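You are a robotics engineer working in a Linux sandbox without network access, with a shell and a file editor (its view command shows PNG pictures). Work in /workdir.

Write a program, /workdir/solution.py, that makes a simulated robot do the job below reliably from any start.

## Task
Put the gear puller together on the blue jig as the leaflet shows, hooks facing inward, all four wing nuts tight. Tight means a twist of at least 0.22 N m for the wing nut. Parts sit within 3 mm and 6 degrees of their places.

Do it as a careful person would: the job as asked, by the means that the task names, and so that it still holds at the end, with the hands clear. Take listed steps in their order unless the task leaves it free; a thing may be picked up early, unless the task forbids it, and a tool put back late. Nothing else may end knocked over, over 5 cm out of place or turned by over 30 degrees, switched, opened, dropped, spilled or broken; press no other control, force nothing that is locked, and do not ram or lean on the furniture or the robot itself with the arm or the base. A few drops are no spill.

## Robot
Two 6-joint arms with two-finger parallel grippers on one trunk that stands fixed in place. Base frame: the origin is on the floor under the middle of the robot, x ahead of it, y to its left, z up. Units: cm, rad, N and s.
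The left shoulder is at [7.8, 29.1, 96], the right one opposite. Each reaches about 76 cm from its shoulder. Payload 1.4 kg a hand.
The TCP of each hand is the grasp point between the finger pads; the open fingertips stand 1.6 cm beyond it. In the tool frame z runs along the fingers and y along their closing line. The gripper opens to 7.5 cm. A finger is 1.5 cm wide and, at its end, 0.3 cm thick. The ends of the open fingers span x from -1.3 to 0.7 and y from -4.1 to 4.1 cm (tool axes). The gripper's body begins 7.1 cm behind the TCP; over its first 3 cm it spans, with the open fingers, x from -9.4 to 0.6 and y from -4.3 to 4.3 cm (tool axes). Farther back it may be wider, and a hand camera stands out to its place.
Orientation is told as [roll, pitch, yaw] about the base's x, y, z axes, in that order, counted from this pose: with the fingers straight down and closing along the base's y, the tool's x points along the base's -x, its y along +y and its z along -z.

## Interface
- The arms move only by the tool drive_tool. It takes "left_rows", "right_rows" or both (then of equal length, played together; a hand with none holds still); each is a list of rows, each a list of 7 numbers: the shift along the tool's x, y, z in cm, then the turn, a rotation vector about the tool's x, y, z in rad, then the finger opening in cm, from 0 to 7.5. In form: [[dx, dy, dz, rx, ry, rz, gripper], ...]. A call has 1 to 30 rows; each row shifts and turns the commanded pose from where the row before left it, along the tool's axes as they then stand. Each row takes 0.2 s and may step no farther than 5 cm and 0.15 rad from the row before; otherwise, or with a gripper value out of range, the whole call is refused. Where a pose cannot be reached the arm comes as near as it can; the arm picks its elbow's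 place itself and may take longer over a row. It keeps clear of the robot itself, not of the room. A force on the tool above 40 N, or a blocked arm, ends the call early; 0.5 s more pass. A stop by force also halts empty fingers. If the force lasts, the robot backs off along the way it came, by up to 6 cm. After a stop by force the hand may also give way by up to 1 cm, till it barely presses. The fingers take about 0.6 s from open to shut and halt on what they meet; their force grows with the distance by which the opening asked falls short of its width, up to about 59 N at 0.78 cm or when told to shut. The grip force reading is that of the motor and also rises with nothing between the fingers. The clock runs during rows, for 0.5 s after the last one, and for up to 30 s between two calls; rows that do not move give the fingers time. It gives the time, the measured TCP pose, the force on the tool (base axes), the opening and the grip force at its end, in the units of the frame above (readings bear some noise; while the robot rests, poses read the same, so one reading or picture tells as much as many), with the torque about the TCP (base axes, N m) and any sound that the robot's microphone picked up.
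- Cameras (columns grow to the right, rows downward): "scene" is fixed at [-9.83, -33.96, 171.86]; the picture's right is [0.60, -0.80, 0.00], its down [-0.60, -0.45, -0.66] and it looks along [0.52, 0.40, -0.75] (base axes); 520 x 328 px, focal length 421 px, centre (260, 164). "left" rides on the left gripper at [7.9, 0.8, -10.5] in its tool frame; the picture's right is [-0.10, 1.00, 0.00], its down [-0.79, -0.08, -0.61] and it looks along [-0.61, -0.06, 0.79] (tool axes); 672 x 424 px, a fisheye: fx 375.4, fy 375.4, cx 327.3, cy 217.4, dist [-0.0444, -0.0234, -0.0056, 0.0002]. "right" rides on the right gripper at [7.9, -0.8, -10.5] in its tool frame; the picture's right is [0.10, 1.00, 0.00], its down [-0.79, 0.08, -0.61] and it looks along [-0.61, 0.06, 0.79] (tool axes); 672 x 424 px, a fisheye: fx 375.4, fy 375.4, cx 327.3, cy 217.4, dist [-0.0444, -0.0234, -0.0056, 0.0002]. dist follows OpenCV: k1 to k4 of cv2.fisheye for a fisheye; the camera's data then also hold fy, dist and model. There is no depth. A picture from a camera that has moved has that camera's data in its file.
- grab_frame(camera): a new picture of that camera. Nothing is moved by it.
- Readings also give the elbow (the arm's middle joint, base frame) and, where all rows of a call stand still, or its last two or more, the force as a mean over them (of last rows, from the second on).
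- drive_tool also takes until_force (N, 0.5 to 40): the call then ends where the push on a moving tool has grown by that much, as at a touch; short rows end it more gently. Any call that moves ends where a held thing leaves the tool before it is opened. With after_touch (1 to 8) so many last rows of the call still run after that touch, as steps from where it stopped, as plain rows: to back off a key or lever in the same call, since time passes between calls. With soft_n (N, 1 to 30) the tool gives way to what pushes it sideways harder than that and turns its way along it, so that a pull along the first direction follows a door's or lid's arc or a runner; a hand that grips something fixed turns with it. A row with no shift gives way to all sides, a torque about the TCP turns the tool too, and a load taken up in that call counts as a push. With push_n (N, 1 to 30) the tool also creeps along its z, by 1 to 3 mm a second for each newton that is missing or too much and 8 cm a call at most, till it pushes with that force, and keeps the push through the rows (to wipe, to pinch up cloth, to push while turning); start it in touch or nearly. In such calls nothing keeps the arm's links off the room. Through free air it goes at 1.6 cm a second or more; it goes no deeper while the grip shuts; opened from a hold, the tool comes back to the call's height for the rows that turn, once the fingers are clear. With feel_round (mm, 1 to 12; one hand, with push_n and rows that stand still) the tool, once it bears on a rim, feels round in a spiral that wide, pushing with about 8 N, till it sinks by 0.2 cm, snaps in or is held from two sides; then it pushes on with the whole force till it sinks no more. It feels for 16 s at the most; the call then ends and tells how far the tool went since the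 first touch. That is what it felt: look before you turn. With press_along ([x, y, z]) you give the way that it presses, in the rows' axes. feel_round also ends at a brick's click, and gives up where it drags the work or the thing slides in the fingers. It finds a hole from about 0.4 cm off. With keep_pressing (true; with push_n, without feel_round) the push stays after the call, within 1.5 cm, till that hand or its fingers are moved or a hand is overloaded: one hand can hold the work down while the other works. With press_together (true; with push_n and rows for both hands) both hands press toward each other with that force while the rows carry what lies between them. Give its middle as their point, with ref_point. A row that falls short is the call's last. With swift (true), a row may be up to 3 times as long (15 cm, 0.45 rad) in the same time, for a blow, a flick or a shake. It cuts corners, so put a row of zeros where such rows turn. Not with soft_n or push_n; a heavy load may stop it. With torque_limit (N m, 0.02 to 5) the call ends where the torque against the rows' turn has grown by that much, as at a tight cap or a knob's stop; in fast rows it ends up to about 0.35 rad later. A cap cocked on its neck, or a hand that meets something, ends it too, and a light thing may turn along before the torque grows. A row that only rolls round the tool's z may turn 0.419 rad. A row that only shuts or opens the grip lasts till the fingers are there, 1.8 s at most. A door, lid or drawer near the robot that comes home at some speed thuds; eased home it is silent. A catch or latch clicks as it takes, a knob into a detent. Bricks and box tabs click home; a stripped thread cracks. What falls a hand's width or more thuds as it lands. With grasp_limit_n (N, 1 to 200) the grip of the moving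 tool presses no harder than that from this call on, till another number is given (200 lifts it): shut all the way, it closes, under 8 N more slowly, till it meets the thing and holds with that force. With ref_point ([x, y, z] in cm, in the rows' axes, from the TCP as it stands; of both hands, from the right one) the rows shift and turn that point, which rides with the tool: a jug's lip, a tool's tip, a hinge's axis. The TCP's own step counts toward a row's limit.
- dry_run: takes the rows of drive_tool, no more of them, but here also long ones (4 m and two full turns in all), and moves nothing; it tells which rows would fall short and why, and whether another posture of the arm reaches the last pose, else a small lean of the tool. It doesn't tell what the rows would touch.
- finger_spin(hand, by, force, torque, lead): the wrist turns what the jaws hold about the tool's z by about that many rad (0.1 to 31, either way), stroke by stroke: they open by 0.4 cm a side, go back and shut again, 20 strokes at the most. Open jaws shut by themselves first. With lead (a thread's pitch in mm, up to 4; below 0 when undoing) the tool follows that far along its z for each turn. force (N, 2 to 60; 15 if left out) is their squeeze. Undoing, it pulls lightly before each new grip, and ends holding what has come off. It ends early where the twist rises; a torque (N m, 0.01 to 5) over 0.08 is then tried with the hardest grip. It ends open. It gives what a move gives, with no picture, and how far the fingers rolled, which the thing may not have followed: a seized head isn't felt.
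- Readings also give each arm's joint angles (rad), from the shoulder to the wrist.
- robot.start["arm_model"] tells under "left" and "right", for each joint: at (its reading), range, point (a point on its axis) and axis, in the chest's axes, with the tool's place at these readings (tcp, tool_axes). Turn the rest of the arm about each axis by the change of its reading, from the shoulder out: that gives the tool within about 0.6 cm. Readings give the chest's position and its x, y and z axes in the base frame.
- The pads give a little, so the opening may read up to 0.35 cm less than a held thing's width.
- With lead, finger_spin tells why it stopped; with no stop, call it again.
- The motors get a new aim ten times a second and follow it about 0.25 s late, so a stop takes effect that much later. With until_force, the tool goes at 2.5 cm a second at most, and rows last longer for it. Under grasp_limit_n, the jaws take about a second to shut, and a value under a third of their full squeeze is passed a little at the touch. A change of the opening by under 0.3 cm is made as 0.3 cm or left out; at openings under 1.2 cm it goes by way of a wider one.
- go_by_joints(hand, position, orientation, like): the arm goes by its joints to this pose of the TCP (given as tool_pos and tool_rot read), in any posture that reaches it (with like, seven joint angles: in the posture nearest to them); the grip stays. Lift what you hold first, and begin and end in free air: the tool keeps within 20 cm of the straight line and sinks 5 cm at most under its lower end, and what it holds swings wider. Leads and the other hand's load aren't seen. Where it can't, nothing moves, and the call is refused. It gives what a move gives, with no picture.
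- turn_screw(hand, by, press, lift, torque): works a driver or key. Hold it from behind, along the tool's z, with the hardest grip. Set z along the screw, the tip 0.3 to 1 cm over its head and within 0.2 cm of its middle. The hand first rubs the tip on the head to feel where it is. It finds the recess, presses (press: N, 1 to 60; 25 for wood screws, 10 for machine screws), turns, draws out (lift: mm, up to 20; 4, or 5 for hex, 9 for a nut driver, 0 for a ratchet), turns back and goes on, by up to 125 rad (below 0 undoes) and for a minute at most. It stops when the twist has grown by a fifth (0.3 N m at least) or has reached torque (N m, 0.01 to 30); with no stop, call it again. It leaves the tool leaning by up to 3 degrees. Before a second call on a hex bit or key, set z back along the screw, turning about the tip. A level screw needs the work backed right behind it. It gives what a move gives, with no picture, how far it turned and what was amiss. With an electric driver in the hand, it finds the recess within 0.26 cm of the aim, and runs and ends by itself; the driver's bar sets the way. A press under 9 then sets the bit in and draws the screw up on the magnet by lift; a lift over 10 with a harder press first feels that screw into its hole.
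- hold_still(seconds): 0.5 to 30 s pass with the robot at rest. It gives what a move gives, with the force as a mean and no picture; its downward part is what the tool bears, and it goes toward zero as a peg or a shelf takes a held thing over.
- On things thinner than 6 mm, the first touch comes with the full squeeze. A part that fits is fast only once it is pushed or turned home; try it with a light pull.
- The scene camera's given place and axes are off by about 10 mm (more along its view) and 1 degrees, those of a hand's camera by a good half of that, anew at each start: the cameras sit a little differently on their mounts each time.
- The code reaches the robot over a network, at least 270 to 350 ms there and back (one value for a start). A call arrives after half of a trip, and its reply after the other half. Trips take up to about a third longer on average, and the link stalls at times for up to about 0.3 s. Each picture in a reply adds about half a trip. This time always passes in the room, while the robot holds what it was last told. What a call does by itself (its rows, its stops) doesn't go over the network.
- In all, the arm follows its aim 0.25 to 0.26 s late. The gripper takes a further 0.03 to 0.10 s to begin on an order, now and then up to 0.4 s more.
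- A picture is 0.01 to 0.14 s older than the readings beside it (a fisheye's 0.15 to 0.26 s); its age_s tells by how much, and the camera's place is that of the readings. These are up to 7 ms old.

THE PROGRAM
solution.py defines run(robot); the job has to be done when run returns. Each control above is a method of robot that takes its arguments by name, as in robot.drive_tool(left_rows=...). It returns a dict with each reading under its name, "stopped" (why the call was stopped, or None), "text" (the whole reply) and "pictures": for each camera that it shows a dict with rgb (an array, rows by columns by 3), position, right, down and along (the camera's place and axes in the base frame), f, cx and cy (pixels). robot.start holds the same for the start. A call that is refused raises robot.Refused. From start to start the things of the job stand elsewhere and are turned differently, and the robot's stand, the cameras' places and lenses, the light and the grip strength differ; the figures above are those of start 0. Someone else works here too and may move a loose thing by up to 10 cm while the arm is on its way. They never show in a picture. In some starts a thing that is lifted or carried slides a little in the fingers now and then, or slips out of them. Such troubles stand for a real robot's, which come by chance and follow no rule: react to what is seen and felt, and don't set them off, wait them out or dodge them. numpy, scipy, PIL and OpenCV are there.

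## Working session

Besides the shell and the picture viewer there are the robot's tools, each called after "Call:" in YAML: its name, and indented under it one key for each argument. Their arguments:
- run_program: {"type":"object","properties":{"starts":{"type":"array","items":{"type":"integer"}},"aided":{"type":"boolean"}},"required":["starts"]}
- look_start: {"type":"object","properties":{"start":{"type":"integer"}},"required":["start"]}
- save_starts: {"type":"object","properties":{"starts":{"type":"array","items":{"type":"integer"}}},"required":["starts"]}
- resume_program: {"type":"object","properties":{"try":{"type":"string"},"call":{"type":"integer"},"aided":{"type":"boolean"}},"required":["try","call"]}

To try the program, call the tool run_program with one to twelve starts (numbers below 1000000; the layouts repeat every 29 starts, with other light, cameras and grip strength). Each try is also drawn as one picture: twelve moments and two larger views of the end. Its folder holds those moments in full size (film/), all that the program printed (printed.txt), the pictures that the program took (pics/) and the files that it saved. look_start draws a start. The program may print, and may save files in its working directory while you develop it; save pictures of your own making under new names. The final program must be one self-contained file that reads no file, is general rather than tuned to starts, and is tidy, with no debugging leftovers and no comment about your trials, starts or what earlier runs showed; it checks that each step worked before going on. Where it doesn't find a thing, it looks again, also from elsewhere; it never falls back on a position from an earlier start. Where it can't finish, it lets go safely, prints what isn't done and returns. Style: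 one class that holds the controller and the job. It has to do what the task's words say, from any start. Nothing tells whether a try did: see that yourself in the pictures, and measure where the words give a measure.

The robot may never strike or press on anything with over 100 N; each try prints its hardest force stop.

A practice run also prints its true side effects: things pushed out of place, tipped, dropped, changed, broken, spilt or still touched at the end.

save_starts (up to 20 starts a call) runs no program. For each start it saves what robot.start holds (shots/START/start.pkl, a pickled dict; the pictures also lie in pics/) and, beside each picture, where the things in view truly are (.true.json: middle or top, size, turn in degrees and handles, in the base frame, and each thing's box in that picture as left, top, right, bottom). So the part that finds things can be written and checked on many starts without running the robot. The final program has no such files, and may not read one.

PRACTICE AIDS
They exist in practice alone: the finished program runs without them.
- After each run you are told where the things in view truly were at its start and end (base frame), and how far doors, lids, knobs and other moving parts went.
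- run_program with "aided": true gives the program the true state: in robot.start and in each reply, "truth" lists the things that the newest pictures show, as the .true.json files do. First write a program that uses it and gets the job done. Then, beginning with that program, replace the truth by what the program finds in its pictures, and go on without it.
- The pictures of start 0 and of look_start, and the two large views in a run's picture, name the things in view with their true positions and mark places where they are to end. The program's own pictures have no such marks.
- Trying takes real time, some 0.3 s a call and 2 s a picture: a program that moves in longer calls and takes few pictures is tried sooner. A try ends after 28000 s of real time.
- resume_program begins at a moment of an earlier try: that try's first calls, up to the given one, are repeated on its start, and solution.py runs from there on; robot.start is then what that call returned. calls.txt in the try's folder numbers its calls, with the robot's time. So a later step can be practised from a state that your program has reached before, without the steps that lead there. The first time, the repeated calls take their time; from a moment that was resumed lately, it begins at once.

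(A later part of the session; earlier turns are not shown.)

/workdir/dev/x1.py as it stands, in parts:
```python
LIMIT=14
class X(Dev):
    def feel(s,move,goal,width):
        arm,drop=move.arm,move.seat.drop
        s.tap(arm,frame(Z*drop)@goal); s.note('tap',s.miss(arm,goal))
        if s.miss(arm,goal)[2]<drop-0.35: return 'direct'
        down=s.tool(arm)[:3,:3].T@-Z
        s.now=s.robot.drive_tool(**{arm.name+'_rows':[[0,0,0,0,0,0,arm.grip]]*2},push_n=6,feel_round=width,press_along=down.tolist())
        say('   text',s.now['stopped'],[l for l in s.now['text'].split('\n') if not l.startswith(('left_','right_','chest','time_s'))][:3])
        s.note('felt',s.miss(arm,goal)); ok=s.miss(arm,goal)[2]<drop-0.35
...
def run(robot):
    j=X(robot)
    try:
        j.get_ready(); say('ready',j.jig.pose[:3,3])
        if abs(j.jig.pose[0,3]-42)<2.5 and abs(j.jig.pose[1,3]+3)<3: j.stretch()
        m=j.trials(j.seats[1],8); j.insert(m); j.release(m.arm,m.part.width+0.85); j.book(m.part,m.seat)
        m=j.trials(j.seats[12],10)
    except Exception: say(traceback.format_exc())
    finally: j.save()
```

```bash
cd /workdir; cat src/h_place.py src/i_nut.py src/j_main.py src/z_run.py
```

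```text
    # ------------------------------------------------------------ placing

    def miss(self, arm, goal):
        """How far the held part is from a pose: shift and turn in the base's axes."""
        pose = self.tool(arm) @ arm.held.grip
        return np.r_[pose[:3, 3] - goal[:3, 3], rotvec(pose[:3, :3] @ goal[:3, :3].T)]

    def bearing(self, arm, joints, point, push):
        """The aim at which a point on the tool bears down with a force, but for friction."""
        return self.slack(arm, joints) - jacobian(arm, joints, point)[2] * push / 100 / STIFFNESS

    def bear_down(self, arm, point, push):
        stance = self.stance(arm)
        self.drive(arm, [self.bearing(arm, stance, point, push) + np.eye(6)[1] * self.friction(arm, stance)] * 2)

    def tap(self, arm, pose, push=3.0, lift=0.25):
        """Lifts the held part a little, aims it with the wrist and lowers it onto a pose with the shoulder."""
        stance, shoulder, used = self.stance(arm), np.eye(6)[1], [1, 3, 4, 5]
        slope = jacobian(arm, stance, pose[:3, 3])
        step = np.zeros(6)
        step[used] = np.linalg.solve(slope[[0, 1, 2, 5]][:, used], -self.miss(arm, pose)[[0, 1, 2, 5]])
        friction, rest = self.friction(arm, stance), self.slack(arm, stance + step)
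        pull = friction * np.clip(step / 0.002, -1, 1) * (0, 0, 0, 1, 1, 1)
        raised = rest + shoulder * (lift / slope[2, 1] - friction[1])
        down = self.bearing(arm, stance + step, pose[:3, 3], push) + shoulder * friction[1]
        self.drive(arm, [raised - step * (1 - shoulder)] * 2 + [raised + pull] * 2
                   + [(rest + shoulder * friction[1] + down + pull) / 2, down, down])

    def shake(self, arm, count, width=0.02):
        """Offsets of the aim that circle the wrist just beyond its friction, and end in the middle."""
        angles = np.arange(count) * np.pi / 3
        ways = np.c_[np.zeros((count, 3)), np.cos(angles), np.sin(angles), np.sin(0.75 * angles)]
        return np.vstack([ways * (arm.friction + width), np.zeros(6)])

    def sink(self, arm, depth, push=4.0, width=0.015):
        """Slides the held part straight down, shaking it so that it doesn't jam."""
        tool, stance = self.tool(arm), self.stance(arm)
        count = int(np.clip(depth / 0.25, 6, 18))
        stops = [solve(arm, frame(-Z * depth * min((k + 1) / (count - 2), 1)) @ tool, 0.0) for k in range(count + 1)]
        if any(stop is None for stop in stops):
            raise Failed('a pose is out of reach')
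        point = (tool @ arm.held.grip)[:3, 3]
        pull = self.friction(arm, stance) * np.sign(stops[-1] - stance) * (0, 1, 1, 0, 0, 0)
        self.drive(arm, [self.bearing(arm, stop, point, push) + pull for stop in stops] + self.shake(arm, count, width))

    def suit_grip(self, move):
        """Picks the way round and the height to let go at that suit the part as it sits in the fingers."""
        part, cloud = move.part, self.surroundings()
        part.grip = min((part.grip @ alike for alike in KINDS[part.kind].alike), key=lambda grip: -np.trace((move.tool @ grip)[:3, :3]))
        tool = move.pose @ inverse(part.grip)
        while self.clearance(frame(Z * move.short) @ tool, cloud, move.width, move.width + 0.7) < -0.1 and move.short < 1:
            move.short += 0.1
        highest = move.seat.drop if part.kind == 'nut' else min(move.seat.drop - 0.3, 0.75)
        if move.short > highest or np.linalg.norm(rotvec((move.tool @ part.grip)[:3, :3])) > 0.55:
            raise Failed(f'a {part.kind} sits wrongly in the fingers')

    def line_up(self, move):
        """Brings the held part just over where it first touches, going by a view of it and the jig together; gives its goal."""
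        arm, part, drop = move.arm, move.part, move.seat.drop
        self.line(arm, frame(Z * (drop + 0.8)) @ move.pose @ inverse(part.grip))
        view = self.look(arm)
        self.held_fit(view, part)
        self.suit_grip(move)
        goal = self.register(view) @ move.pose
        self.reach(arm, frame(Z * (drop + 0.35)) @ goal @ inverse(part.grip), part.grip[:3, 3], (0.15, 0.15, 0.2, 0.015, 0.015, 0.02), 3)
        self.note('aimed', self.miss(arm, goal))
        return goal

    def insert(self, move):
        """Finds the hole by tapping, and slides the held part home."""
        arm, drop, goal = move.arm, move.seat.drop, None
        for attempt in range(20):
            if attempt % 4 == 0 or goal is None:
                goal = self.line_up(move)
            self.tap(arm, frame(np.r_[self.chance.normal(0, min(0.015 * attempt, 0.12), 2), drop]) @ goal)
            self.note('tap', self.miss(arm, goal))
            if self.miss(arm, goal)[2] > drop - 0.35:
                self.drive(arm, arm.aim + self.shake(arm, 9))
                self.note('shaken', self.miss(arm, goal))
            if self.miss(arm, goal)[2] < drop - 0.35:
                for _ in range(4):
                    self.sink(arm, max(self.miss(arm, goal)[2] - move.short, 0))
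                    self.note('sunk', self.miss(arm, goal))
                    if down := self.miss(arm, goal)[2] < move.short + 0.2:
                        break
                if down and (drop > move.short + 1 or self.seated([self.look(arm)], move.part, move.seat, move.short)):
                    return
                goal = None
        raise Failed(f'a {move.part.kind} would not go into its place')

    def release(self, arm, opening, lift=3.0):
        part, arm.held = arm.held, None
        part.pose = self.tool(arm) @ part.grip
        self.set_grip(arm, opening)
        self.lift(arm, lift, learn=False)

    def seat_fit(self, views, part, seat, short=0.0):
        """The best fit of a part on its seat, or a little short of it, unless one where it hangs higher is clearly better."""
        home, others = self.jig.pose @ seat.pose, self.others(views[0], part)
        start = frame(Z * short) @ home
        best = settle(views, part.shape, start, start, np.array([0.04, 0.04, 0.06 + 0.3 * short, 0.02, 0.02, 0.02]), others, (4, 3, 3, 2.5))
        starts = [frame(Z * rise) @ home for rise in np.arange(0.3, seat.drop + 0.25, 0.3)]
        if part.kind == 'washer':
            starts += [home @ frame(Z * (seat.drop - 0.2), turn((*axis, 0))) for axis in [*ring(0.45, corners=6), *ring(0.85, corners=8)]]
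        fits = [settle(views, part.shape, start, start, np.array([0.1, 0.1, 0.15, 0.08, 0.08, 0.03]), others, (4, 3, 3, 2.5)) for start in starts]
        self.note('seat', part.kind, best.match, gap(home, best.pose), 'else', *[(round(fit.match, 2), gap(home, fit.pose).round(2)) for fit in [max(fits, key=lambda fit: fit.match)]])
        best = max(best, *fits, key=lambda fit: fit.match + 0.07 * (fit is best))
        if part.kind == 'washer':
            face = carry(best.pose, np.c_[ring(0.85), np.full(28, 0.22)])
            yellow = np.log(np.vstack([sample(colours(view), pixels_of(view, face)) for view in views]) + 2) @ (0, 1, -1)
            best.match *= np.mean(yellow > 0.2) > 0.3
        return best

    def seated(self, views, part, seat, short=0.0):
        """Whether views show a part down on its seat, or no more than a little short of it."""
        for view in views:
            self.register(view)
        if part.kind == 'nut':
            return self.nut_fit(views, part, seat).match > 0.45
        fit, home = self.seat_fit(views, part, seat, short), self.jig.pose @ seat.pose
        rise = np.clip(fit.pose[2, 3] - home[2, 3], 0, short)
        return fit.match > 0.5 and likeness(part.kind, fit.pose, frame(Z * rise) @ home) < 0.3 + 0.01 * part.shape.radius

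    def book(self, part, seat):
        """Notes that a part is on its seat.  Those that sit snugly serve from now on as landmarks."""
        part.seat, seat.part = seat, part
        if part.kind != 'nut':
            part.pose = self.jig.pose @ seat.pose
        if part.kind not in ('nut', 'jaw'):
            self.landmark = solid(*self.landmark.prisms, *[placed(piece, seat.pose) for piece in part.shape.prisms])

    def mount(self, move):
        """Puts the held part on its seat."""
        arm, part = move.arm, move.part
        self.suit_grip(move)
        self.hover(arm, [frame(Z * (move.seat.drop + rise)) @ move.pose @ inverse(part.grip) for rise in (3, 2, 1.2)])
        move.arrived = True
        if part.kind == 'nut':
            return self.start_nut(move)
        self.insert(move)
        self.release(arm, part.width + 0.85)
        if not self.seated([self.look(arm)], part, move.seat):
            raise Failed(f'a {part.kind} is not on its seat')
        self.book(part, move.seat)

    def set_down(self, arm, pose):
        """Lays the held part down, and lets go once it bears on the ground."""
        part = arm.held
        tool = pose @ inverse(part.grip)
        tool = frame(Z * max(0.05 - self.box_gap(hand_points(tool, part.width + 1), HAND[:, 3]), 0)) @ tool
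        self.hover(arm, [frame(Z * rise) @ tool for rise in (3, 1.5)])
        self.line(arm, frame(0.2 * Z) @ tool, pace=1.0)
        self.bear_down(arm, pose[:3, 3], 2)
        self.release(arm, part.width + 1.2, 4)

    def put_aside(self, arm):
        """Lays the held part down on the nearest free place that the arm reaches with it."""
        part, options = arm.held, []
        here, cloud = self.tool(arm) @ part.grip, self.surroundings()
        for yaw in np.arange(-3, 4) * 0.4:
            poses, tight = self.rests(part, turn(Z * yaw) @ here[:3, :3])
            costs = tight + self.strain(arm, poses @ inverse(part.grip)) + 0.1 * np.linalg.norm(poses[:, :3, 3] - here[:3, 3], axis=1)
            options += [(cost, pose) for cost, pose in zip(costs, poses) if np.isfinite(cost)]
        for _, pose in sorted(options, key=lambda option: option[0])[:200]:
            if self.clearance(frame(0.6 * Z) @ pose @ inverse(part.grip), cloud, part.width, part.width + 1.2) > 0.25:
                return self.set_down(arm, pose)
        raise Failed('no free place was found')

    # ------------------------------------------------------------ screwing

    def twist(self, arm, angle, push=2.0, step=0.14, **options):
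        """Turns the held nut clockwise about the upright through its middle, bearing down on it."""
        tool, stance = self.tool(arm), self.stance(arm)
        middle, count = (tool @ arm.held.grip)[:3, 3], int(abs(angle) / step) + 1
        stops = [solve(arm, level(*middle - Z * PITCH * part / (2 * np.pi), -part) @ frame(-middle) @ tool, 0.01)
                 for part in angle * np.arange(1, count + 1) / count]
        stops = list(takewhile(lambda stop: stop is not None, stops))
        if not stops:
            return True
        ways = np.clip(np.diff(stops, axis=0, prepend=[stance]) / 0.003, -1, 1)
        ways[:, 1] = np.maximum(ways[:, 1], 0) + 0.3 * np.minimum(ways[:, 1], 0)
        aims = [self.bearing(arm, stop, middle, push) + self.friction(arm, stop) * way for stop, way in zip(stops, ways)]
        return self.drive(arm, aims + aims[-1:], **options)

    def wobble(self, arm):
        """How far the held nut follows a light push to either side."""
        rest, places = self.slack(arm, self.stance(arm)), []
        for side in (1, -1):
            self.drive(arm, [rest + np.eye(6)[4] * side * (arm.friction + 0.03)] * 2)
            places.append((self.tool(arm) @ arm.held.grip)[:3, 3])
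        return np.linalg.norm(places[1] - places[0])

    def start_nut(self, move):
        """Sets the held nut on its bolt and turns it till the thread has taken."""
        arm, nut, drop = move.arm, move.part, move.seat.drop
        for attempt in range(6):
            goal = self.line_up(move)
            for _ in range(4):
                self.tap(arm, frame(Z * drop) @ goal)
                self.note('tap', self.miss(arm, goal))
                if np.linalg.norm(self.miss(arm, goal)[:2]) < 0.1:
                    break
            self.book(nut, move.seat)
            self.twist(arm, np.pi, 4)
            self.note('twisted', self.miss(arm, goal))
            wobble = self.wobble(arm)
            self.note('wobble', wobble)
            if wobble < 0.5:
                return self.release(arm, PAST_WINGS, 0.8)
            nut.seat = move.seat.part = None
            self.lift(arm, 1)
            self.hover(arm, [frame(Z * (drop + rise)) @ move.pose @ inverse(nut.grip) for rise in (2, 1.2)])
        raise Failed('a nut would not take to its thread')

    def nut_fit(self, views, nut, seat):
        """Fits a nut on its bolt to views: it can only be turned and stand higher or lower."""
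        home, others, fits = self.jig.pose @ seat.pose, self.others(views[0], nut), []
        yaw, rise = heading(nut.pose) - heading(home), np.clip(nut.pose[2, 3] - home[2, 3], 0, seat.drop)
        for starts in ([(yaw, rise), (yaw + 0.2, rise), (yaw - 0.2, rise)], product(np.arange(12) * NOTCH, (0.1, 0.45, 0.8))):
            for start in (home @ level(0, 0, rise, yaw) for yaw, rise in starts):
                fits.append(settle(views, nut.shape, start, start, np.array([0.04, 0.04, 0.2, 0.01, 0.01, 0.15]), others))
            fit = max(fits, key=lambda fit: fit.match)
            if fit.match > 0.55:
                break
        self.note('nut', fit.match, gap(home, fit.pose), 'off', gap(nut.pose, fit.pose))
        nut.pose = fit.pose
        return fit

    def find_nut(self, nut):
        """Looks at the nut under the hand.  Gives how high it stands over its seat."""
        view = self.look(self.active)
        slip, fit = self.register(view), self.nut_fit([view], nut, nut.seat)
        if fit.match < 0.35:
            raise Failed('a nut is not on its bolt')
        nut.pose = slip @ fit.pose
        return fit.pose[2, 3] - (self.jig.pose @ nut.seat.pose)[2, 3]

    def swing(self, arm, nut, goal):
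        """Takes the open fingers round a nut and down to a grip on it."""
        middle, tool = nut.pose[:3, 3], self.tool(arm)
        if self.active is not arm or np.linalg.norm(tool[:3, 3] - goal[:3, 3]) > 3:
            self.hover(arm, [frame(Z * rise) @ goal for rise in (3, 2)], PAST_WINGS)
            tool = self.tool(arm)
        angle = wrap(np.arctan2(*goal[1::-1, 1]) - np.arctan2(*tool[1::-1, 1]) - (self.stance(arm)[5] - postures(arm, goal, -1)[5]))
        angle += self.stance(arm)[5] - postures(arm, goal, -1)[5]
        count = int(abs(angle) / 0.27) + 1
        self.line(arm, *[level(*middle + 0.7 * Z, -angle * k / count) @ frame(-middle) @ goal for k in range(count)[::-1]], goal)
        miss = self.reach(arm, goal, within=(0.2, 0.2, 0.15, 0.03, 0.03, 0.05), tries=3)
        self.note('swung', miss, gap(goal, self.tool(arm)))
        if miss > 3:
            raise Failed('the fingers did not get round a nut')

    def torque(self, arm):
        """The clockwise twist of the wrist's last joint, beyond its friction."""
        return ((arm.aim - self.joints(arm))[5] - FRICTION[5]) * STIFFNESS[5]

    def tighten(self, nut):
        """Runs a nut down its bolt, stroke by stroke, and pulls it tight."""
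        grips = grips_of('nut')
        poses, costs, free = self.turning(nut, nut.seat, 0.05)
        worth = free - 0.8 * (costs + grips.costs)
        side = np.argmax(worth.max(2).mean(0) + [arm is self.active for arm in self.arms])
        arm, free, worth, onward = self.arms[side], free[:, side], worth[:, side], worth[:, side].max(1)
        for stroke in range(60):
            if stroke % 3 == 0:
                self.anchor(self.active, self.active.aim)
            rise = self.find_nut(nut)
            notch = np.argmin([abs(wrap(heading(pose) - heading(nut.pose))) for pose in poses])
            options = [(worth[notch, k] - free[notch, k] + steps + onward[(notch + steps) % len(poses)], k, steps)
                       for k in np.flatnonzero(np.isfinite(worth[notch])) for steps in range(1, free[notch, k] + 1)]
            if not options:
                raise Failed('no grip on a nut was found')
            _, k, steps = max(options)
            self.note('stroke', stroke, arm.name, steps, grips.widths[k], grips.costs[k], np.degrees(np.arcsin(-(nut.pose @ grips.tools[k])[2, 0])))
            self.swing(arm, nut, level(*nut.pose[:3, 3], heading(nut.pose)) @ grips.tools[k])
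            self.shut(arm, nut, grips.widths[k], 35)
            freely = self.twist(arm, steps * NOTCH, step=0.14 if rise > 0.3 else 0.09, torque_limit=0.3)
            self.note('twisted', freely, self.torque(arm), self.now[arm.name + '_moment'], self.miss(arm, nut.pose))
            tight = False
            for _ in range(0 if freely and self.torque(arm) < 0.25 else 4):
                self.twist(arm, 0.09, step=0.03)
                self.note('proof', self.torque(arm), self.now[arm.name + '_moment'], self.miss(arm, nut.pose))
                if tight := self.torque(arm) > 0.42:
                    break
            self.release(arm, PAST_WINGS, 0.8)
            if tight and self.find_nut(nut) < 0.3:
                nut.seat.tight = True
                return self.lift(arm, 3)
        raise Failed('a nut did not get tight')

    # ------------------------------------------------------------ the job

    def free_hand(self):
        """Empties the working hand safely and lifts it clear.  Gives the place over which it let go."""
        arm = self.active
        for _ in range(3):
            if arm.held is not None and arm.held.seat is None and self.opening(arm) > 0.1:
                arm.held.width = self.opening(arm)
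                with suppress(Failed):
                    self.lift(arm, max(PLATE + 8 - self.tool(arm)[2, 3], 1), pace=0.8)
                    self.put_aside(arm)
        tool, arm.held = self.tool(arm), None
        with suppress(Failed):
            self.set_grip(arm, np.clip(self.opening(arm) + 0.8, 1.5, 7.5))
            self.lift(arm, max(PLATE + 9 - tool[2, 3], 0.5))
        return np.r_[carry(tool, Z)[:2], PLATE]

    def recover(self, part, seat=None):
        """After a mishap, frees the hand and finds the part again; first of all on its seat, if it may be there."""
        places = [self.free_hand(), middle_of(part)]
        if seat is not None:
            part.seat = seat.part = None
            views = self.inspect((self.jig.pose @ seat.pose)[:3, 3])
            if views and self.seated(views, part, seat):
                return self.book(part, seat)
            if views and part.kind != 'nut' and (fit := self.seat_fit(views, part, seat)).match > 0.55:
                part.pose, part.sway = fit.pose, KINDS[part.kind].sway
                return
        self.seek(part, places[:1 + (np.linalg.norm(places[0] - places[1]) > 10)])

    def advance(self, seat):
        """Makes the next move toward filling a seat."""
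        move = self.next_move(seat)
        arm, part, start = move.arm, move.part, move.part.pose
        self.note('=== move', seat.kind, part.kind, move.arm.name, bool(move.seat), move.cost, part.pose[:3, 3].round(1).tolist(),
                  np.degrees(np.arcsin(-(part.pose @ move.tool)[2, 0])), move.width, self.now['time_s'])
        try:
            if not self.take(move):
                return
            if move.seat:
                return self.mount(move)
            self.set_down(arm, move.pose)
            self.seek(part, [middle_of(part)])
        except Failed as trouble:
            self.note('!! trouble', trouble)
            self.setbacks += [(arm, start @ move.tool), (arm, move.pose @ move.tool)]
            holds = arm.held is not None and part.seat is None and self.opening(arm) > 0.1
            self.recover(part, move.seat if move.arrived and not holds else None)

    def fill(self, seat):
        """Works till a seat has its part, and a nut is tight."""
        self.setbacks, surveys = [], 0
        for _ in range(30):
            try:
                if seat.part is None:
                    self.advance(seat)
                elif seat.kind == 'nut' and not seat.tight:
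                    self.tighten(seat.part)
                else:
                    return
            except Failed as trouble:
                self.note('!! trouble', trouble)
                if seat.part is not None:
                    self.setbacks.append((self.active, self.tool(self.active)))
                    self.recover(seat.part, seat)
                elif (surveys := surveys + 1) < 3:
                    self.parts = [part for part in self.parts if part.seat is not None]
                    self.search()
                else:
                    raise
        raise Failed(f'a {seat.kind} could not be put in its place')

    def work(self):
        try:
            self.get_ready()
            for seat in self.seats:
                self.fill(seat)
        except Failed as trouble:
            undone = [seat.kind for seat in self.seats if seat.part is None or seat.kind == 'nut' and not seat.tight]
            print(f'Not finished, because {trouble}. Still to be fitted: {", ".join(undone)}.')
            self.free_hand()
        with suppress(Failed):
            self.park(self.active)


def run(robot):
    Assembler(robot).work()
```

```bash
cd /workdir; sed -n 305,360p src/a_geom.py; sed -i 's/^class X(Dev)/class Exp(Dev)/; s/j=X(robot)/j=Exp(robot)/' dev/x1.py; dev/build.sh dev/x1.py; cat dev/aid.py; cat dev/sub.py
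```

```text
    return Item(pose=moved @ offset, match=float(confirmed @ span / span.sum()), doubt=np.linalg.inv(normal) * np.outer(spread, spread))


def slide(view, shape, pose, reach, others=(), count=1):
    """The shifts of a shape across the line of sight, up to reach pixels, that suit the picture best."""
    k = outline(view, shape, pose, others)
    if len(k) < 8:
        return []
    k = k[np.unique(np.linspace(0, len(k) - 1, 220).astype(int))]
    points = carry(pose, shape.points[k])
    at, normals, scale = across(view, points, shape.along[k] @ pose[:3, :3].T)
    span = np.minimum(shape.length[k] * scale, 6)
    middle = points.mean(0)
    sight = middle - view.pose[:3, 3]
    sideways = unit(np.cross(sight, view.pose[:3, 1]))
    ways = np.array([sideways, unit(np.cross(sight, sideways))]) * np.linalg.norm(sight) / view.lens.f
    flow = np.stack([pixels_of(view, points + way) - at for way in ways])
    steps = np.arange(-reach, reach + 0.1, 1.5)
    grid = np.stack(np.meshgrid(steps, steps, indexing='ij'), -1)
    strength = contrast(view, at + np.einsum('abk,knc->abnc', grid, flow), normals, np.zeros(1))[0][..., 0]
    score = strength @ span / span.sum()
    tops = np.argwhere(score == ndimage.maximum_filter(score, 5))
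    tops = tops[np.argsort(-score[tuple(tops.T)])[:count]]
    return [frame(grid[a, b] @ ways) for a, b in tops]


def refit(views, shape, pose, pivot, spread, others, reach, turns):
    """The best fit of a lying shape that may be turned, and shifted by up to reach pixels of the first view."""
    fits = [Item(pose=pose, match=0.0)]
    for angle in turns:
        start = level(*pivot, angle) @ frame(-pivot) @ pose
        for shift in slide(views[0], shape, start, reach, others, 2):
            place = ground(views[0], pixels_of(views[0], pivot + shift[:3, 3]), pivot[2])
            fits.append(settle(views, shape, frame(place - pivot) @ start, frame(place), spread, others, (4, 3, 3, 2.5, 2.5)))
    return max(fits, key=lambda fit: fit.match)


# ---------------------------------------------------------------- the table from above

CELL = 0.4
CELLS = np.stack(np.meshgrid(np.arange(10, 95, CELL), np.arange(-95, 105, CELL), indexing='ij'), -1)


def cell_of(points):
    """The index of the cells under points."""
    index = np.round((points[..., :2] - CELLS[0, 0]) / CELL).astype(int)
    return tuple(np.moveaxis(np.clip(index, 0, np.subtract(CELLS.shape[:2], 1)), -1, 0))


def disc(radius):
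    return (np.hypot(*np.ogrid[-int(radius):int(radius) + 1, -int(radius):int(radius) + 1]) <= radius).astype(np.uint8)


def gather(views, verdicts, points, prior=1e-3):
    """The mean of the views' verdicts, which are pairs of pictures of a value and its weight, at points."""
    total, count = 0, prior
2114 solution.py

def dump(j,name):
    """the job's state, for resume_program"""
    idx=lambda L,x: None if x is None else next(k for k,y in enumerate(L) if y is x)
    d=dict(arms=[{k:v for k,v in vars(a).items() if k!='held'} for a in j.arms],held=[idx(j.parts,a.held) for a in j.arms],active=idx(j.arms,j.active),
      fixtures=[f.pose for f in j.fixtures],boxes=j.boxes,stand=j.stand,leaflet=j.leaflet,top=j.top,heights=None if j.heights is None else j.heights.astype(np.float32),
      parts=[{**{k:v for k,v in vars(p).items() if k!='shape'},'seat':idx(j.seats,p.seat)} for p in j.parts],tight=[s.tight for s in j.seats],n=j.robot.n)
    pickle.dump(d,open(f'state_{name}.pkl','wb')); say('STATE',name,j.robot.n)
def load(robot,path,cls=None):
    d=pickle.load(open(path,'rb')); j=(cls or Dev).__new__(cls or Dev)
    j.robot=Spy(robot); j.robot.n=d['n']; j.now=robot.start; j.log=[]; j.t0=time.time()
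    j.arms=[Item(**a,held=None) for a in d['arms']]; j.active=None if d['active'] is None else j.arms[d['active']]
    j.jig=Item(kind='jig',shape=jig_shape(),pose=d['fixtures'][0]); j.seats=seats(); j.sightings=[]
    for k in ('boxes','stand','leaflet','top','heights'): setattr(j,k,d[k])
    j.fixtures=[j.jig]+[Item(kind=k,shape=s,pose=p) for (k,s),p in zip(BOARDS.items(),d['fixtures'][1:])]
    j.parts=[Item(**p,shape=KINDS[p['kind']].shape) for p in d['parts']]
    for p in j.parts:
        if p.seat is not None: p.seat=j.seats[p.seat]; p.seat.part=p
    for s,t in zip(j.seats,d['tight']): s.tight=t
    for a,h in zip(j.arms,d['held']): a.held=None if h is None else j.parts[h]
    return j
_load=load
def load(robot,path,cls=None):
    j=_load(robot,path,cls); j.landmark,j.setbacks,j.chance=j.jig.shape,[],np.random.default_rng(0)
    stand=Assembler(Item(start=pickle.load(open('/workdir/shots/0/start.pkl','rb')))).stand; j.boxes=stand+j.boxes[len(j.stand):]; j.stand=stand
    for seat in j.seats:
        if seat.part: j.book(seat.part,seat)
    return j
def sub(p,*pairs):
    s=open(p).read()
    for a,b in zip(pairs[::2],pairs[1::2]):
        assert s.count(a)==1,(p,a,s.count(a))
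        s=s.replace(a,b)
    open(p,'w').write(s)
```

Call:
run_program:
  starts: [29,42,48,51,53]
  aided: true

```text
start 29: the program ran to its end; ended at 626 s after 315 calls; force stops 0; side effects: pu washer0 is still touched; picture: runs/031_start29/film.png
truly, at the start (base frame, cm): puller yoke middle [57.0, 56.4, 76.6], turned -27.0 degrees; puller jaw middle [37.2, 49.9, 75.5], turned 175.0 degrees; puller jaw middle [25.2, 32.3, 74.6], turned 3.0 degrees; link bolt middle [32.0, 11.3, 76.0], turned 89.0 degrees; puller link middle [53.4, -8.3, 75.9], turned 0.0 degrees; brass washer middle [37.8, -8.3, 75.8], turned -90.0 degrees; link bolt middle [46.2, -2.3, 76.0], turned 155.0 degrees; puller link middle [53.4, -14.1, 75.9], turned 0.0 degrees; brass washer middle [37.8, -14.1, 75.8], turned -90.0 degrees; link bolt middle [66.5, -22.9, 76.0], turned 145.0 degrees; puller link middle [53.4, -19.9, 75.9], turned 0.0 degrees; brass washer middle [37.8, -19.9, 75.8], turned -90.0 degrees; link bolt middle [62.7, -2.7, 76.0], turned -11.0 degrees; puller link middle [53.4, -25.7, 75.9], turned 0.0 degrees; brass washer middle [37.8, -25.7, 75.8], turned -90.0 degrees; wing nut middle [33.5, 27.0, 75.1], turned 146.0 degrees
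truly, at the end (base frame, cm): puller yoke middle [57.0, 56.4, 76.6], turned -27.0 degrees; puller jaw middle [37.2, 49.9, 75.5], turned 175.0 degrees; puller jaw middle [25.2, 32.3, 74.6], turned 3.0 degrees; link bolt middle [53.5, 21.0, 76.2], turned 77.0 degrees; puller link middle [53.4, -8.3, 75.9], turned 0.0 degrees; brass washer middle [49.0, 21.6, 80.7], turned -13.0 degrees; link bolt middle [46.2, -2.3, 76.0], turned 155.0 degrees; puller link middle [53.4, -14.1, 75.9], turned 0.0 degrees; brass washer middle [37.8, -14.1, 75.8], turned -90.0 degrees; link bolt middle [66.5, -22.9, 76.0], turned 145.0 degrees; puller link middle [53.4, -19.9, 75.9], turned 0.0 degrees; brass washer middle [37.8, -19.9, 75.8], turned -90.0 degrees; link bolt middle [62.7, -2.7, 76.0], turned -11.0 degrees; puller link middle [53.4, -25.7, 75.9], turned 0.0 degrees; brass washer middle [37.8, -25.7, 75.8], turned -90.0 degrees; wing nut middle [33.5, 27.0, 75.1], turned 146.0 degrees

start 42: the program ran to its end; ended at 707 s after 358 calls; force stops 0; side effects: pu washer0 is still touched; picture: runs/031_start42/film.png
truly, at the start (base frame, cm): puller yoke middle [40.5, 11.9, 76.7], turned -54.0 degrees; puller jaw middle [31.4, 35.7, 75.5], turned 177.0 degrees; puller jaw middle [38.6, 35.3, 75.5], turned -3.0 degrees; link bolt middle [39.0, -47.5, 74.7], turned 4.0 degrees; puller link middle [48.4, -23.3, 75.9], turned 0.0 degrees; brass washer middle [32.8, -23.3, 75.8], turned -90.0 degrees; link bolt middle [32.4, -49.7, 76.0], turned 177.0 degrees; puller link middle [48.4, -29.1, 75.9], turned 0.0 degrees; brass washer middle [32.8, -29.1, 75.8], turned -90.0 degrees; link bolt middle [40.9, -50.2, 76.0], turned -165.0 degrees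; puller link middle [48.4, -34.9, 75.9], turned 0.0 degrees; brass washer middle [32.8, -34.9, 75.8], turned -90.0 degrees; link bolt middle [35.7, -55.2, 76.0], turned -6.0 degrees; puller link middle [48.4, -40.7, 75.9], turned 0.0 degrees; brass washer middle [32.8, -40.7, 75.8], turned -90.0 degrees; wing nut middle [23.0, -10.3, 75.1], turned 39.0 degrees
truly, at the end (base frame, cm): puller yoke middle [58.2, -50.7, 75.7], turned -91.0 degrees; puller jaw middle [31.4, 35.7, 75.5], turned 177.0 degrees; puller jaw middle [38.6, 35.3, 75.5], turned -3.0 degrees; link bolt middle [39.0, -47.5, 74.7], turned 4.0 degrees; puller link middle [48.4, -23.3, 75.9], turned 0.0 degrees; brass washer middle [44.3, 4.4, 80.8], turned -137.0 degrees; link bolt middle [32.4, -49.7, 76.0], turned 177.0 degrees; puller link middle [48.4, -29.1, 75.9], turned 0.0 degrees; link bolt middle [41.2, 1.4, 75.7], turned 44.0 degrees; puller link middle [48.4, -34.9, 75.9], turned 0.0 degrees; puller link middle [48.4, -40.7, 75.9], turned 0.0 degrees; wing nut middle [23.0, -10.3, 75.1], turned 39.0 degrees; wing nut middle [23.5, -19.4, 75.4], turned 97.0 degrees; wing nut middle [25.2, 14.7, 75.1], turned 89.0 degrees; leaflet middle [70.6, 4.0, 87.3], turned -93.0 degrees; yoke board middle [42.2, 35.0, 75.1], turned -93.0 degrees

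start 48: the program ran to its end; ended at 613 s after 292 calls; force stops 0; side effects: pu washer0 is still touched; picture: runs/031_start48/film.png
truly, at the start (base frame, cm): puller yoke middle [28.4, 40.9, 76.1], turned -59.0 degrees; puller jaw middle [30.2, 66.2, 75.5], turned 173.0 degrees; puller jaw middle [54.2, 52.9, 75.5], turned 176.0 degrees; link bolt middle [23.6, 17.5, 76.0], turned -20.0 degrees; puller link middle [48.4, 6.7, 75.9], turned 0.0 degrees; brass washer middle [32.8, 6.7, 75.8], turned -90.0 degrees; link bolt middle [58.7, 37.8, 76.0], turned 108.0 degrees; puller link middle [48.4, 0.9, 75.9], turned 0.0 degrees; brass washer middle [32.8, 0.9, 75.8], turned -90.0 degrees; link bolt middle [29.2, -20.2, 76.0], turned 79.0 degrees; puller link middle [48.4, -4.9, 75.9], turned 0.0 degrees; brass washer middle [32.8, -4.9, 75.8], turned -90.0 degrees; link bolt middle [59.5, -8.6, 76.0], turned 56.0 degrees; puller link middle [48.4, -10.7, 75.9], turned 0.0 degrees; brass washer middle [32.8, -10.7, 75.8], turned -90.0 degrees; wing nut middle [26.8, -16.9, 74.7], turned -172.0 degrees
truly, at the end (base frame, cm): puller yoke middle [28.4, 40.9, 76.1], turned -59.0 degrees; puller jaw middle [30.2, 66.2, 75.5], turned 173.0 degrees; puller jaw middle [54.2, 52.9, 75.5], turned 176.0 degrees; link bolt middle [23.6, 17.5, 76.0], turned -20.0 degrees; puller link middle [48.4, 6.7, 75.9], turned 0.0 degrees; brass washer middle [45.7, 35.8, 80.7], turned 16.0 degrees; link bolt middle [47.5, 36.4, 76.7], turned 0.0 degrees; puller link middle [48.4, 0.9, 75.9], turned 0.0 degrees; brass washer middle [32.8, 0.9, 75.8], turned -90.0 degrees; link bolt middle [29.2, -20.2, 76.0], turned 79.0 degrees; puller link middle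 [48.4, -4.9, 75.9], turned 0.0 degrees; brass washer middle [32.8, -4.9, 75.8], turned -90.0 degrees; link bolt middle [59.5, -8.6, 76.0], turned 56.0 degrees; puller link middle [48.4, -10.7, 75.9], turned 0.0 degrees; brass washer middle [32.8, -10.7, 75.8], turned -90.0 degrees; wing nut middle [26.8, -16.9, 74.7], turned -172.0 degrees

start 51: the program ran to its end; ended at 648 s after 319 calls; force stops 0; side effects: pu washer0 is still touched; picture: runs/031_start51/film.png
truly, at the start (base frame, cm): puller yoke middle [54.0, 40.2, 76.6], turned 84.0 degrees; puller jaw middle [28.5, 31.0, 75.5], turned 177.0 degrees; puller jaw middle [51.4, 6.0, 75.6], turned 75.0 degrees; link bolt middle [54.3, -2.1, 76.0], turned 137.0 degrees; puller link middle [48.4, -28.3, 75.9], turned 0.0 degrees; brass washer middle [32.8, -28.3, 75.8], turned -90.0 degrees; link bolt middle [45.3, -22.7, 76.0], turned -176.0 degrees; puller link middle [48.4, -34.1, 75.9], turned 0.0 degrees; brass washer middle [32.8, -34.1, 75.8], turned -90.0 degrees; link bolt middle [25.3, -21.8, 76.0], turned 66.0 degrees; puller link middle [48.4, -39.9, 75.9], turned 0.0 degrees; brass washer middle [32.8, -39.9, 75.8], turned -90.0 degrees; link bolt middle [29.2, -51.9, 76.0], turned 13.0 degrees; puller link middle [48.4, -45.7, 75.9], turned 0.0 degrees; brass washer middle [32.8, -45.7, 75.8], turned -90.0 degrees; wing nut middle [22.2, -44.9, 75.1], turned 51.0 degrees
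truly, at the end (base frame, cm): puller yoke middle [54.0, 40.2, 76.6], turned 84.0 degrees; puller jaw middle [28.5, 31.0, 75.5], turned 177.0 degrees; puller jaw middle [25.7, -3.0, 74.6], turned 1.0 degrees; link bolt middle [44.0, -0.1, 76.2], turned 103.0 degrees; puller link middle [48.4, -28.3, 75.9], turned 0.0 degrees; brass washer middle [45.0, 0.1, 80.8], turned -151.0 degrees; link bolt middle [45.3, -22.7, 76.0], turned -176.0 degrees; puller link middle [48.4, -34.1, 75.9], turned 0.0 degrees; brass washer middle [32.8, -34.1, 75.8], turned -90.0 degrees; link bolt middle [25.3, -21.8, 76.0], turned 66.0 degrees; puller link middle [48.4, -39.9, 75.9], turned 0.0 degrees; brass washer middle [32.8, -39.9, 75.8], turned -90.0 degrees; link bolt middle [29.2, -51.9, 76.0], turned 13.0 degrees; puller link middle [48.4, -45.7, 75.9], turned 0.0 degrees; brass washer middle [32.8, -45.7, 75.8], turned -90.0 degrees; wing nut middle [22.2, -44.9, 75.1], turned 51.0 degrees

start 53: the program ran to its end; ended at 770 s after 356 calls; force stops 1, the hardest at 40 N; side effects: pu washer0 is still touched; picture: runs/031_start53/film.png
truly, at the start (base frame, cm): puller yoke middle [54.9, 38.4, 76.7], turned -32.0 degrees; puller jaw middle [33.0, 40.2, 75.5], turned -176.0 degrees; puller jaw middle [41.6, 14.2, 75.6], turned -47.0 degrees; link bolt middle [47.0, -2.7, 77.0], turned 96.0 degrees; puller link middle [53.4, -18.3, 75.9], turned 0.0 degrees; brass washer middle [37.8, -18.3, 75.8], turned -90.0 degrees; link bolt middle [24.9, -40.9, 76.0], turned 19.0 degrees; puller link middle [53.4, -24.1, 75.9], turned 0.0 degrees; brass washer middle [37.8, -24.1, 75.8], turned -90.0 degrees; link bolt middle [29.8, -19.8, 76.9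], turned -149.0 degrees; puller link middle [53.4, -29.9, 75.9], turned 0.0 degrees; brass washer middle [37.8, -29.9, 75.8], turned -90.0 degrees; link bolt middle [31.0, -26.6, 76.9], turned 151.0 degrees; puller link middle [53.4, -35.7, 75.9], turned 0.0 degrees; brass washer middle [37.8, -35.7, 75.8], turned -90.0 degrees; wing nut middle [27.5, 6.6, 75.1], turned 168.0 degrees
truly, at the end (base frame, cm): puller jaw middle [58.8, -46.3, 74.6], turned -88.0 degrees; link bolt middle [45.8, 11.9, 75.7], turned 62.0 degrees; puller link middle [53.4, -18.3, 75.9], turned 0.0 degrees; brass washer middle [48.9, 11.9, 80.3], turned -45.0 degrees; link bolt middle [24.9, -40.9, 76.0], turned 19.0 degrees; puller link middle [53.4, -24.1, 75.9], turned 0.0 degrees; brass washer middle [37.8, -24.1, 75.8], turned -90.0 degrees; link bolt middle [29.8, -19.8, 76.9], turned -149.0 degrees; puller link middle [53.4, -29.9, 75.9], turned 0.0 degrees; brass washer middle [37.8, -29.9, 75.8], turned -90.0 degrees; link bolt middle [31.0, -26.6, 76.9], turned 151.0 degrees; puller link middle [53.4, -35.7, 75.9], turned 0.0 degrees; brass washer middle [37.8, -35.7, 75.8], turned -90.0 degrees; wing nut middle [24.9, -22.5, 75.1], turned 115.0 degrees; wing nut middle [39.8, -43.0, 75.1], turned 87.0 degrees; yoke board middle [43.9, 40.8, 75.1], turned -86.0 degrees
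```

```bash
cd /workdir; for s in 29 42 48 51 53; do echo "== $s"; grep -E "RESULT|!!|Traceback|Error|Failed" runs/031_start$s/log.txt; done
```

```text
== 29
RESULT bolt feel False 21.1 [  1.9   2.4   7.0 | -0.5  -0.4  -2.4] off [ -0.1   1.5   0.0] -0.04
RESULT bolt drag True 13.4 [ -0.5  -0.0   1.1 | -0.1  -0.1  -3.2] off [ -0.6   1.4   0.0] -0.04
RESULT bolt feel True 21.3 [ -0.2   0.6   0.9 | -0.3   0.0  -2.6] off [ -1.5  -0.0   0.0] -0.04
RESULT bolt drag True 13.5 [ -0.2   0.8  -0.0 | -0.2  -0.2   1.4] off [ -0.8   1.3   0.0] 0.04
RESULT bolt feel False 20.5 [ -1.0  -2.0   5.9 | -1.2  -0.5  -2.3] off [ -0.3  -1.5   0.0] -0.04
RESULT bolt drag True 11.0 [ -0.6  -0.5   0.2 | -0.2   0.1  -3.0] off [  1.2  -0.9   0.0] -0.04
RESULT bolt feel False 20.5 [  2.4   0.0   6.0 |  0.7  -0.7   2.2] off [  1.0   1.1   0.0] 0.04
RESULT bolt drag True 13.4 [  0.3  -0.5   0.5 |  0.1   0.4   1.2] off [  1.3  -0.8   0.0] 0.04
RESULT washer feel direct 2.3 [ -2.1  -1.1   3.2 | -0.6   0.9  -0.2] off [  1.5  -0.2   0.0] -0.0
RESULT washer drag True 13.4 [ 18.1  -0.4   4.9 | -0.3  -2.3   0.1] off [  1.2   0.9   0.0] -0.0
RESULT washer feel direct 2.3 [ -3.8  -0.7   1.5 | -0.8   1.3  -0.1] off [ -0.3  -1.5   0.0] 0.0
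RESULT washer drag True 13.6 [ -9.2   4.1 -19.6 |  0.3   1.1   0.4] off [  0.1  -1.5   0.0] -0.0
RESULT washer feel direct 2.3 [ -3.4  -0.1   1.2 | -0.3   1.7   0.2] off [ -0.0  -1.5   0.0] -0.0
RESULT washer drag True 12.0 [-11.9   4.1 -20.7 |  0.3   1.3   0.2] off [ -1.5  -0.1   0.0] -0.0
RESULT washer feel direct 2.2 [ -2.5   2.2  -1.2 |  0.1   1.5   0.2] off [  1.2   0.9   0.0] -0.0
RESULT washer drag True 10.8 [-12.5   5.8 -21.5 | -0.0   1.2   0.3] off [ -0.3   1.5   0.0] 0.0
RESULT washer feel direct 2.3 [ -2.0   3.6   6.8 | -0.3   1.3   0.3] off [ -1.3   0.7   0.0] 0.0
RESULT washer drag True 13.4 [-16.6   6.6 -25.9 |  0.4   2.5   0.1] off [ -0.2   1.5   0.0] 0.0
== 42
RESULT bolt feel False 20.6 [  0.2   1.8   6.1 | -0.6   0.6  -2.7] off [  0.3   1.5   0.0] -0.04
RESULT bolt drag True 12.0 [ -0.7   2.0  -0.0 | -0.4   0.2   1.3] off [  1.3   0.7   0.0] 0.04
RESULT bolt feel direct 2.5 [ -1.1   1.5   0.1 | -0.5   0.4   2.6] off [  1.5   0.3   0.0] 0.04
RESULT bolt drag True 12.4 [ -0.3   0.9  -0.9 | -0.3  -0.1  -3.5] off [  1.0  -1.1   0.0] -0.04
RESULT bolt feel direct 2.5 [ -0.1  -0.5   0.2 | -0.9   0.4   1.9] off [  1.0   1.1   0.0] 0.04
RESULT bolt drag True 13.5 [  0.5   0.2  -0.6 |  0.1   0.0  -3.7] off [ -1.5   0.2   0.0] -0.04
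RESULT bolt feel direct 2.5 [ -1.7  -1.1   1.0 | -0.9   0.4   2.0] off [ -1.4   0.5   0.0] 0.04
RESULT bolt drag True 11.0 [ -0.3   0.5  -0.1 | -0.2  -0.2  -3.3] off [  0.2   1.5   0.0] -0.04
RESULT washer feel False 21.2 [ -0.7   1.1  11.2 |  2.0  -3.3   0.2] off [ -1.4   0.4   0.0] -0.0
RESULT washer drag True 12.2 [-15.9 -13.1 -24.8 |  0.1   0.2   0.1] off [ -0.3  -1.5   0.0] 0.0
RESULT washer feel direct 2.4 [ -3.2  -1.2  -1.7 | -0.6   0.5   0.2] off [  1.3   0.7   0.0] -0.0
RESULT washer drag True 13.7 [-13.1 -10.5 -24.5 | -2.4   1.9   0.4] off [ -1.2   0.9   0.0] 0.0
RESULT washer feel direct 2.3 [ -4.3  -4.2  -2.0 | -1.6   1.8  -0.0] off [ -1.0  -1.1   0.0] -0.0
RESULT washer drag True 13.5 [-16.2 -17.6 -30.8 | -1.1   1.1  -0.2] off [ -1.5  -0.2   0.0] -0.0
RESULT washer feel direct 3.0 [ -3.4  -1.9   3.4 | -0.7   1.3  -0.1] off [  0.3   1.5   0.0] 0.0
RESULT washer drag True 13.5 [-12.5 -12.5 -26.1 | -0.4   0.5  -0.1] off [ -0.5   1.4   0.0] 0.0
RESULT washer feel direct 2.5 [ -0.9   0.3   5.8 | -0.2   0.2   0.1] off [  1.5  -0.0   0.0] -0.0
RESULT washer drag True 13.5 [-12.9 -13.6 -25.7 | -0.9   1.1  -0.1] off [ -1.4  -0.6   0.0] -0.0
== 48
RESULT bolt feel True 21.6 [ -0.9  -1.2   3.1 |  1.8   1.6   2.1] off [ -1.0  -1.1   0.0] 0.04
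RESULT bolt drag True 13.7 [  0.8  -1.0  -2.9 |  0.2   0.3  -3.0] off [  1.5   0.4   0.0] -0.04
!! 143 drive_tool stopped in row 2 (left hand): it sank and bears again, or is held from two sides; the commanded pose is now the measured one []
RESULT bolt feel True 17.3 [  0.8  -0.7  -1.3 | -0.5  -1.6  -2.3] off [  1.5   0.2   0.0] -0.04
RESULT bolt drag True 12.1 [  0.6  -1.9  -1.5 |  0.3   0.1   1.1] off [  1.3  -0.8   0.0] 0.04
RESULT bolt feel True 21.2 [  0.7  -0.3  -2.2 |  0.7   1.5   2.4] off [ -1.2  -0.9   0.0] 0.04
RESULT bolt drag False 11.3 [-10.4  -3.1   2.7 | -0.4   1.5   1.5] off [ -1.4  -0.4   0.0] 0.04
!! 175 drive_tool stopped in row 2 (left hand): it sank and bears again, or is held from two sides; the commanded pose is now the measured one []
RESULT bolt feel True 11.4 [  1.0  -0.9  -1.1 | -1.0  -0.7  -2.1] off [  1.4  -0.6   0.0] -0.04
RESULT bolt drag True 12.2 [ -1.8   0.9  -2.8 | -0.0   0.0   1.4] off [  1.5   0.0   0.0] 0.04
RESULT washer feel direct 2.3 [ -0.7  -0.0   7.7 | -0.9   0.5   0.2] off [ -0.2  -1.5   0.0] 0.0
RESULT washer drag True 13.4 [ -1.5   1.1 -18.3 | -0.1  -0.2   0.3] off [  1.0  -1.1   0.0] -0.0
RESULT washer feel False 20.5 [ -0.8  -1.4  11.0 | -0.4  -0.9   0.1] off [ -1.5  -0.4   0.0] -0.0
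RESULT washer drag True 12.4 [  1.3  -2.2  -5.6 | -0.5   2.2  -0.3] off [ -1.3   0.7   0.0] -0.0
RESULT washer feel direct 2.3 [  0.5   0.2   6.0 |  0.4  -1.2   0.2] off [  1.5   0.3   0.0] -0.0
RESULT washer drag True 11.1 [ -8.1  -3.1 -12.5 | -0.5   1.6   0.1] off [ -0.7  -1.3   0.0] -0.0
RESULT washer feel direct 2.3 [ -1.1  -0.5   5.6 |  0.1   0.6   0.1] off [ -0.9  -1.2   0.0] -0.0
RESULT washer drag True 13.7 [ -6.8  -1.1 -12.3 | -0.6   1.7  -0.0] off [ -1.1   1.0   0.0] 0.0
RESULT washer feel direct 2.3 [  1.6  -0.1   5.0 | -0.2   0.4   0.1] off [  1.5  -0.0   0.0] 0.0
RESULT washer drag True 12.7 [ -1.0  -1.0 -13.8 | -0.3   0.7   0.1] off [ -0.6  -1.4   0.0] 0.0
== 51
RESULT bolt feel True 21.6 [  1.4   0.6   0.1 | -0.7  -0.1   2.3] off [ -0.7   1.3   0.0] 0.04
RESULT bolt drag True 12.0 [  1.1   0.6  -1.5 | -0.2   0.3  -3.4] off [ -0.2  -1.5   0.0] -0.04
RESULT bolt feel False 20.5 [ -0.6   0.5   5.1 |  0.7  -1.3   2.1] off [ -1.5   0.2   0.0] 0.04
RESULT bolt drag True 10.6 [ -0.0   0.3  -0.9 | -0.1  -0.2  -3.2] off [  1.3   0.8   0.0] -0.04
!! 177 drive_tool stopped in row 2 (right hand): it sank and bears again, or is held from two sides; the commanded pose is now the measured one []
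RESULT bolt feel True 9.5 [  0.8   0.1   0.9 | -0.4   0.1  -2.0] off [ -0.1  -1.5   0.0] -0.04
RESULT bolt drag True 13.1 [  0.4   1.2  -0.4 |  0.2  -0.3   1.2] off [  1.2  -1.0   0.0] 0.04
!! 198 drive_tool stopped in row 2 (right hand): it sank and bears again, or is held from two sides; the commanded pose is now the measured one []
RESULT bolt feel True 8.3 [  0.6  -0.1   0.0 |  0.4  -0.6   2.0] off [ -1.5  -0.1   0.0] 0.04
RESULT bolt drag False 10.6 [  3.6   2.8   5.6 | -0.0  -0.7  -3.4] off [  0.2   1.5   0.0] -0.04
RESULT washer feel False 20.8 [ -1.0  -0.3  10.9 |  0.3  -2.0   0.5] off [ -0.9  -1.2   0.0] -0.0
RESULT washer drag True 13.2 [ -5.1  -2.1 -16.9 |  0.3  -0.1   0.4] off [  0.1  -1.5   0.0] -0.0
RESULT washer feel False 20.6 [ -2.0   0.4  10.7 |  1.5  -1.1   0.2] off [ -1.4   0.6   0.0] -0.0
RESULT washer drag True 13.3 [ -9.7  -4.5 -10.3 | -0.3   0.1   0.4] off [ -1.4   0.7   0.0] 0.0
RESULT washer feel direct 2.3 [ -5.2  -1.4   4.1 | -1.0   0.6   0.3] off [  0.8  -1.3   0.0] -0.0
RESULT washer drag True 13.4 [ -2.3  -1.3 -13.9 |  1.2  -1.0   0.3] off [ -0.3  -1.5   0.0] -0.0
RESULT washer feel direct 2.3 [ -5.0  -0.1  -1.2 | -0.2   1.3   0.1] off [ -1.2   0.9   0.0] -0.0
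RESULT washer drag True 13.4 [  1.1   2.5 -15.7 |  0.5  -1.2   0.2] off [  0.5   1.4   0.0] -0.0
RESULT washer feel direct 2.3 [ -0.5  -2.4   5.3 | -1.1   0.5  -0.0] off [  1.4  -0.6   0.0] -0.0
RESULT washer drag True 12.6 [ -7.1  -4.9 -14.7 | -0.0  -0.1   0.2] off [ -1.4  -0.6   0.0] -0.0
== 53
RESULT bolt feel True 20.7 [  0.1  -0.3  -1.3 | -0.2  -1.2   2.3] off [ -1.4   0.6   0.0] 0.04
RESULT bolt drag True 13.4 [ -1.1   1.0   0.8 |  0.4   0.8  -3.3] off [  1.1  -1.0   0.0] -0.04
RESULT bolt feel False 20.7 [ -0.1   1.5   6.3 | -0.8  -0.7   2.0] off [ -1.3   0.7   0.0] 0.04
RESULT bolt drag True 13.5 [ -0.5   0.3   0.5 |  0.4   0.5  -3.4] off [ -0.0   1.5   0.0] -0.04
RESULT bolt feel False 20.6 [ -0.0  -2.7   6.2 | -1.4  -0.4   2.0] off [ -0.9  -1.2   0.0] 0.04
RESULT bolt drag True 13.9 [  0.4  -0.1  -0.2 |  0.1   0.8   1.4] off [  0.4   1.5   0.0] 0.04
RESULT bolt feel False 20.7 [  1.5   1.8   5.7 |  0.1  -1.6  -2.7] off [  1.1   1.1   0.0] -0.04
RESULT bolt drag False 13.4 [  2.3   2.6   5.3 |  0.3   0.4  -3.3] off [  1.3  -0.8   0.0] -0.04
RESULT washer feel False 21.4 [ -0.4   1.7   9.6 | -3.4  -5.3  -0.3] off [  0.6   1.4   0.0] -0.0
RESULT washer drag True 13.4 [ -0.3   0.1 -18.6 | -0.1  -0.1   0.0] off [  0.2  -1.5   0.0] -0.0
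RESULT washer feel False 20.7 [  0.2   1.9  11.6 | -2.1  -3.8  -0.6] off [ -1.4  -0.6   0.0] -0.0
RESULT washer drag True 13.4 [ -0.0   0.3 -19.0 | -0.5   0.0  -0.4] off [  0.5   1.4   0.0] 0.0
RESULT washer feel False 20.5 [ -0.2   0.0  11.2 | -2.6  -4.1  -0.6] off [ -1.5   0.2   0.0] 0.0
RESULT washer drag False 13.4 [  3.1  -3.7  11.7 | -0.5  -1.0  -0.4] off [ -1.4  -0.5   0.0] 0.0
RESULT washer feel False 20.5 [ -0.2   0.0  11.0 | -2.3  -3.5  -0.6] off [ -1.4   0.4   0.0] -0.0
!! 338 drive_tool stopped in row 3 (left hand): the force on the tool passed its limit at 40 N (the readings are from after the stop); the commanded pose is now the measured one []
RESULT washer drag the arm was stopped 12.5 [  0.1  -0.4 -17.4 |  5.2   9.0  -0.2] off [  1.4   0.4   0.0] 0.0
RESULT washer feel direct 2.2 [ -1.4   4.0   3.2 |  0.9   1.0   0.3] off [  1.3  -0.8   0.0] 0.0
RESULT washer drag True 12.4 [-14.4   6.5 -23.4 | -0.1   0.1  -0.1] off [  0.0  -1.5   0.0] -0.0
```

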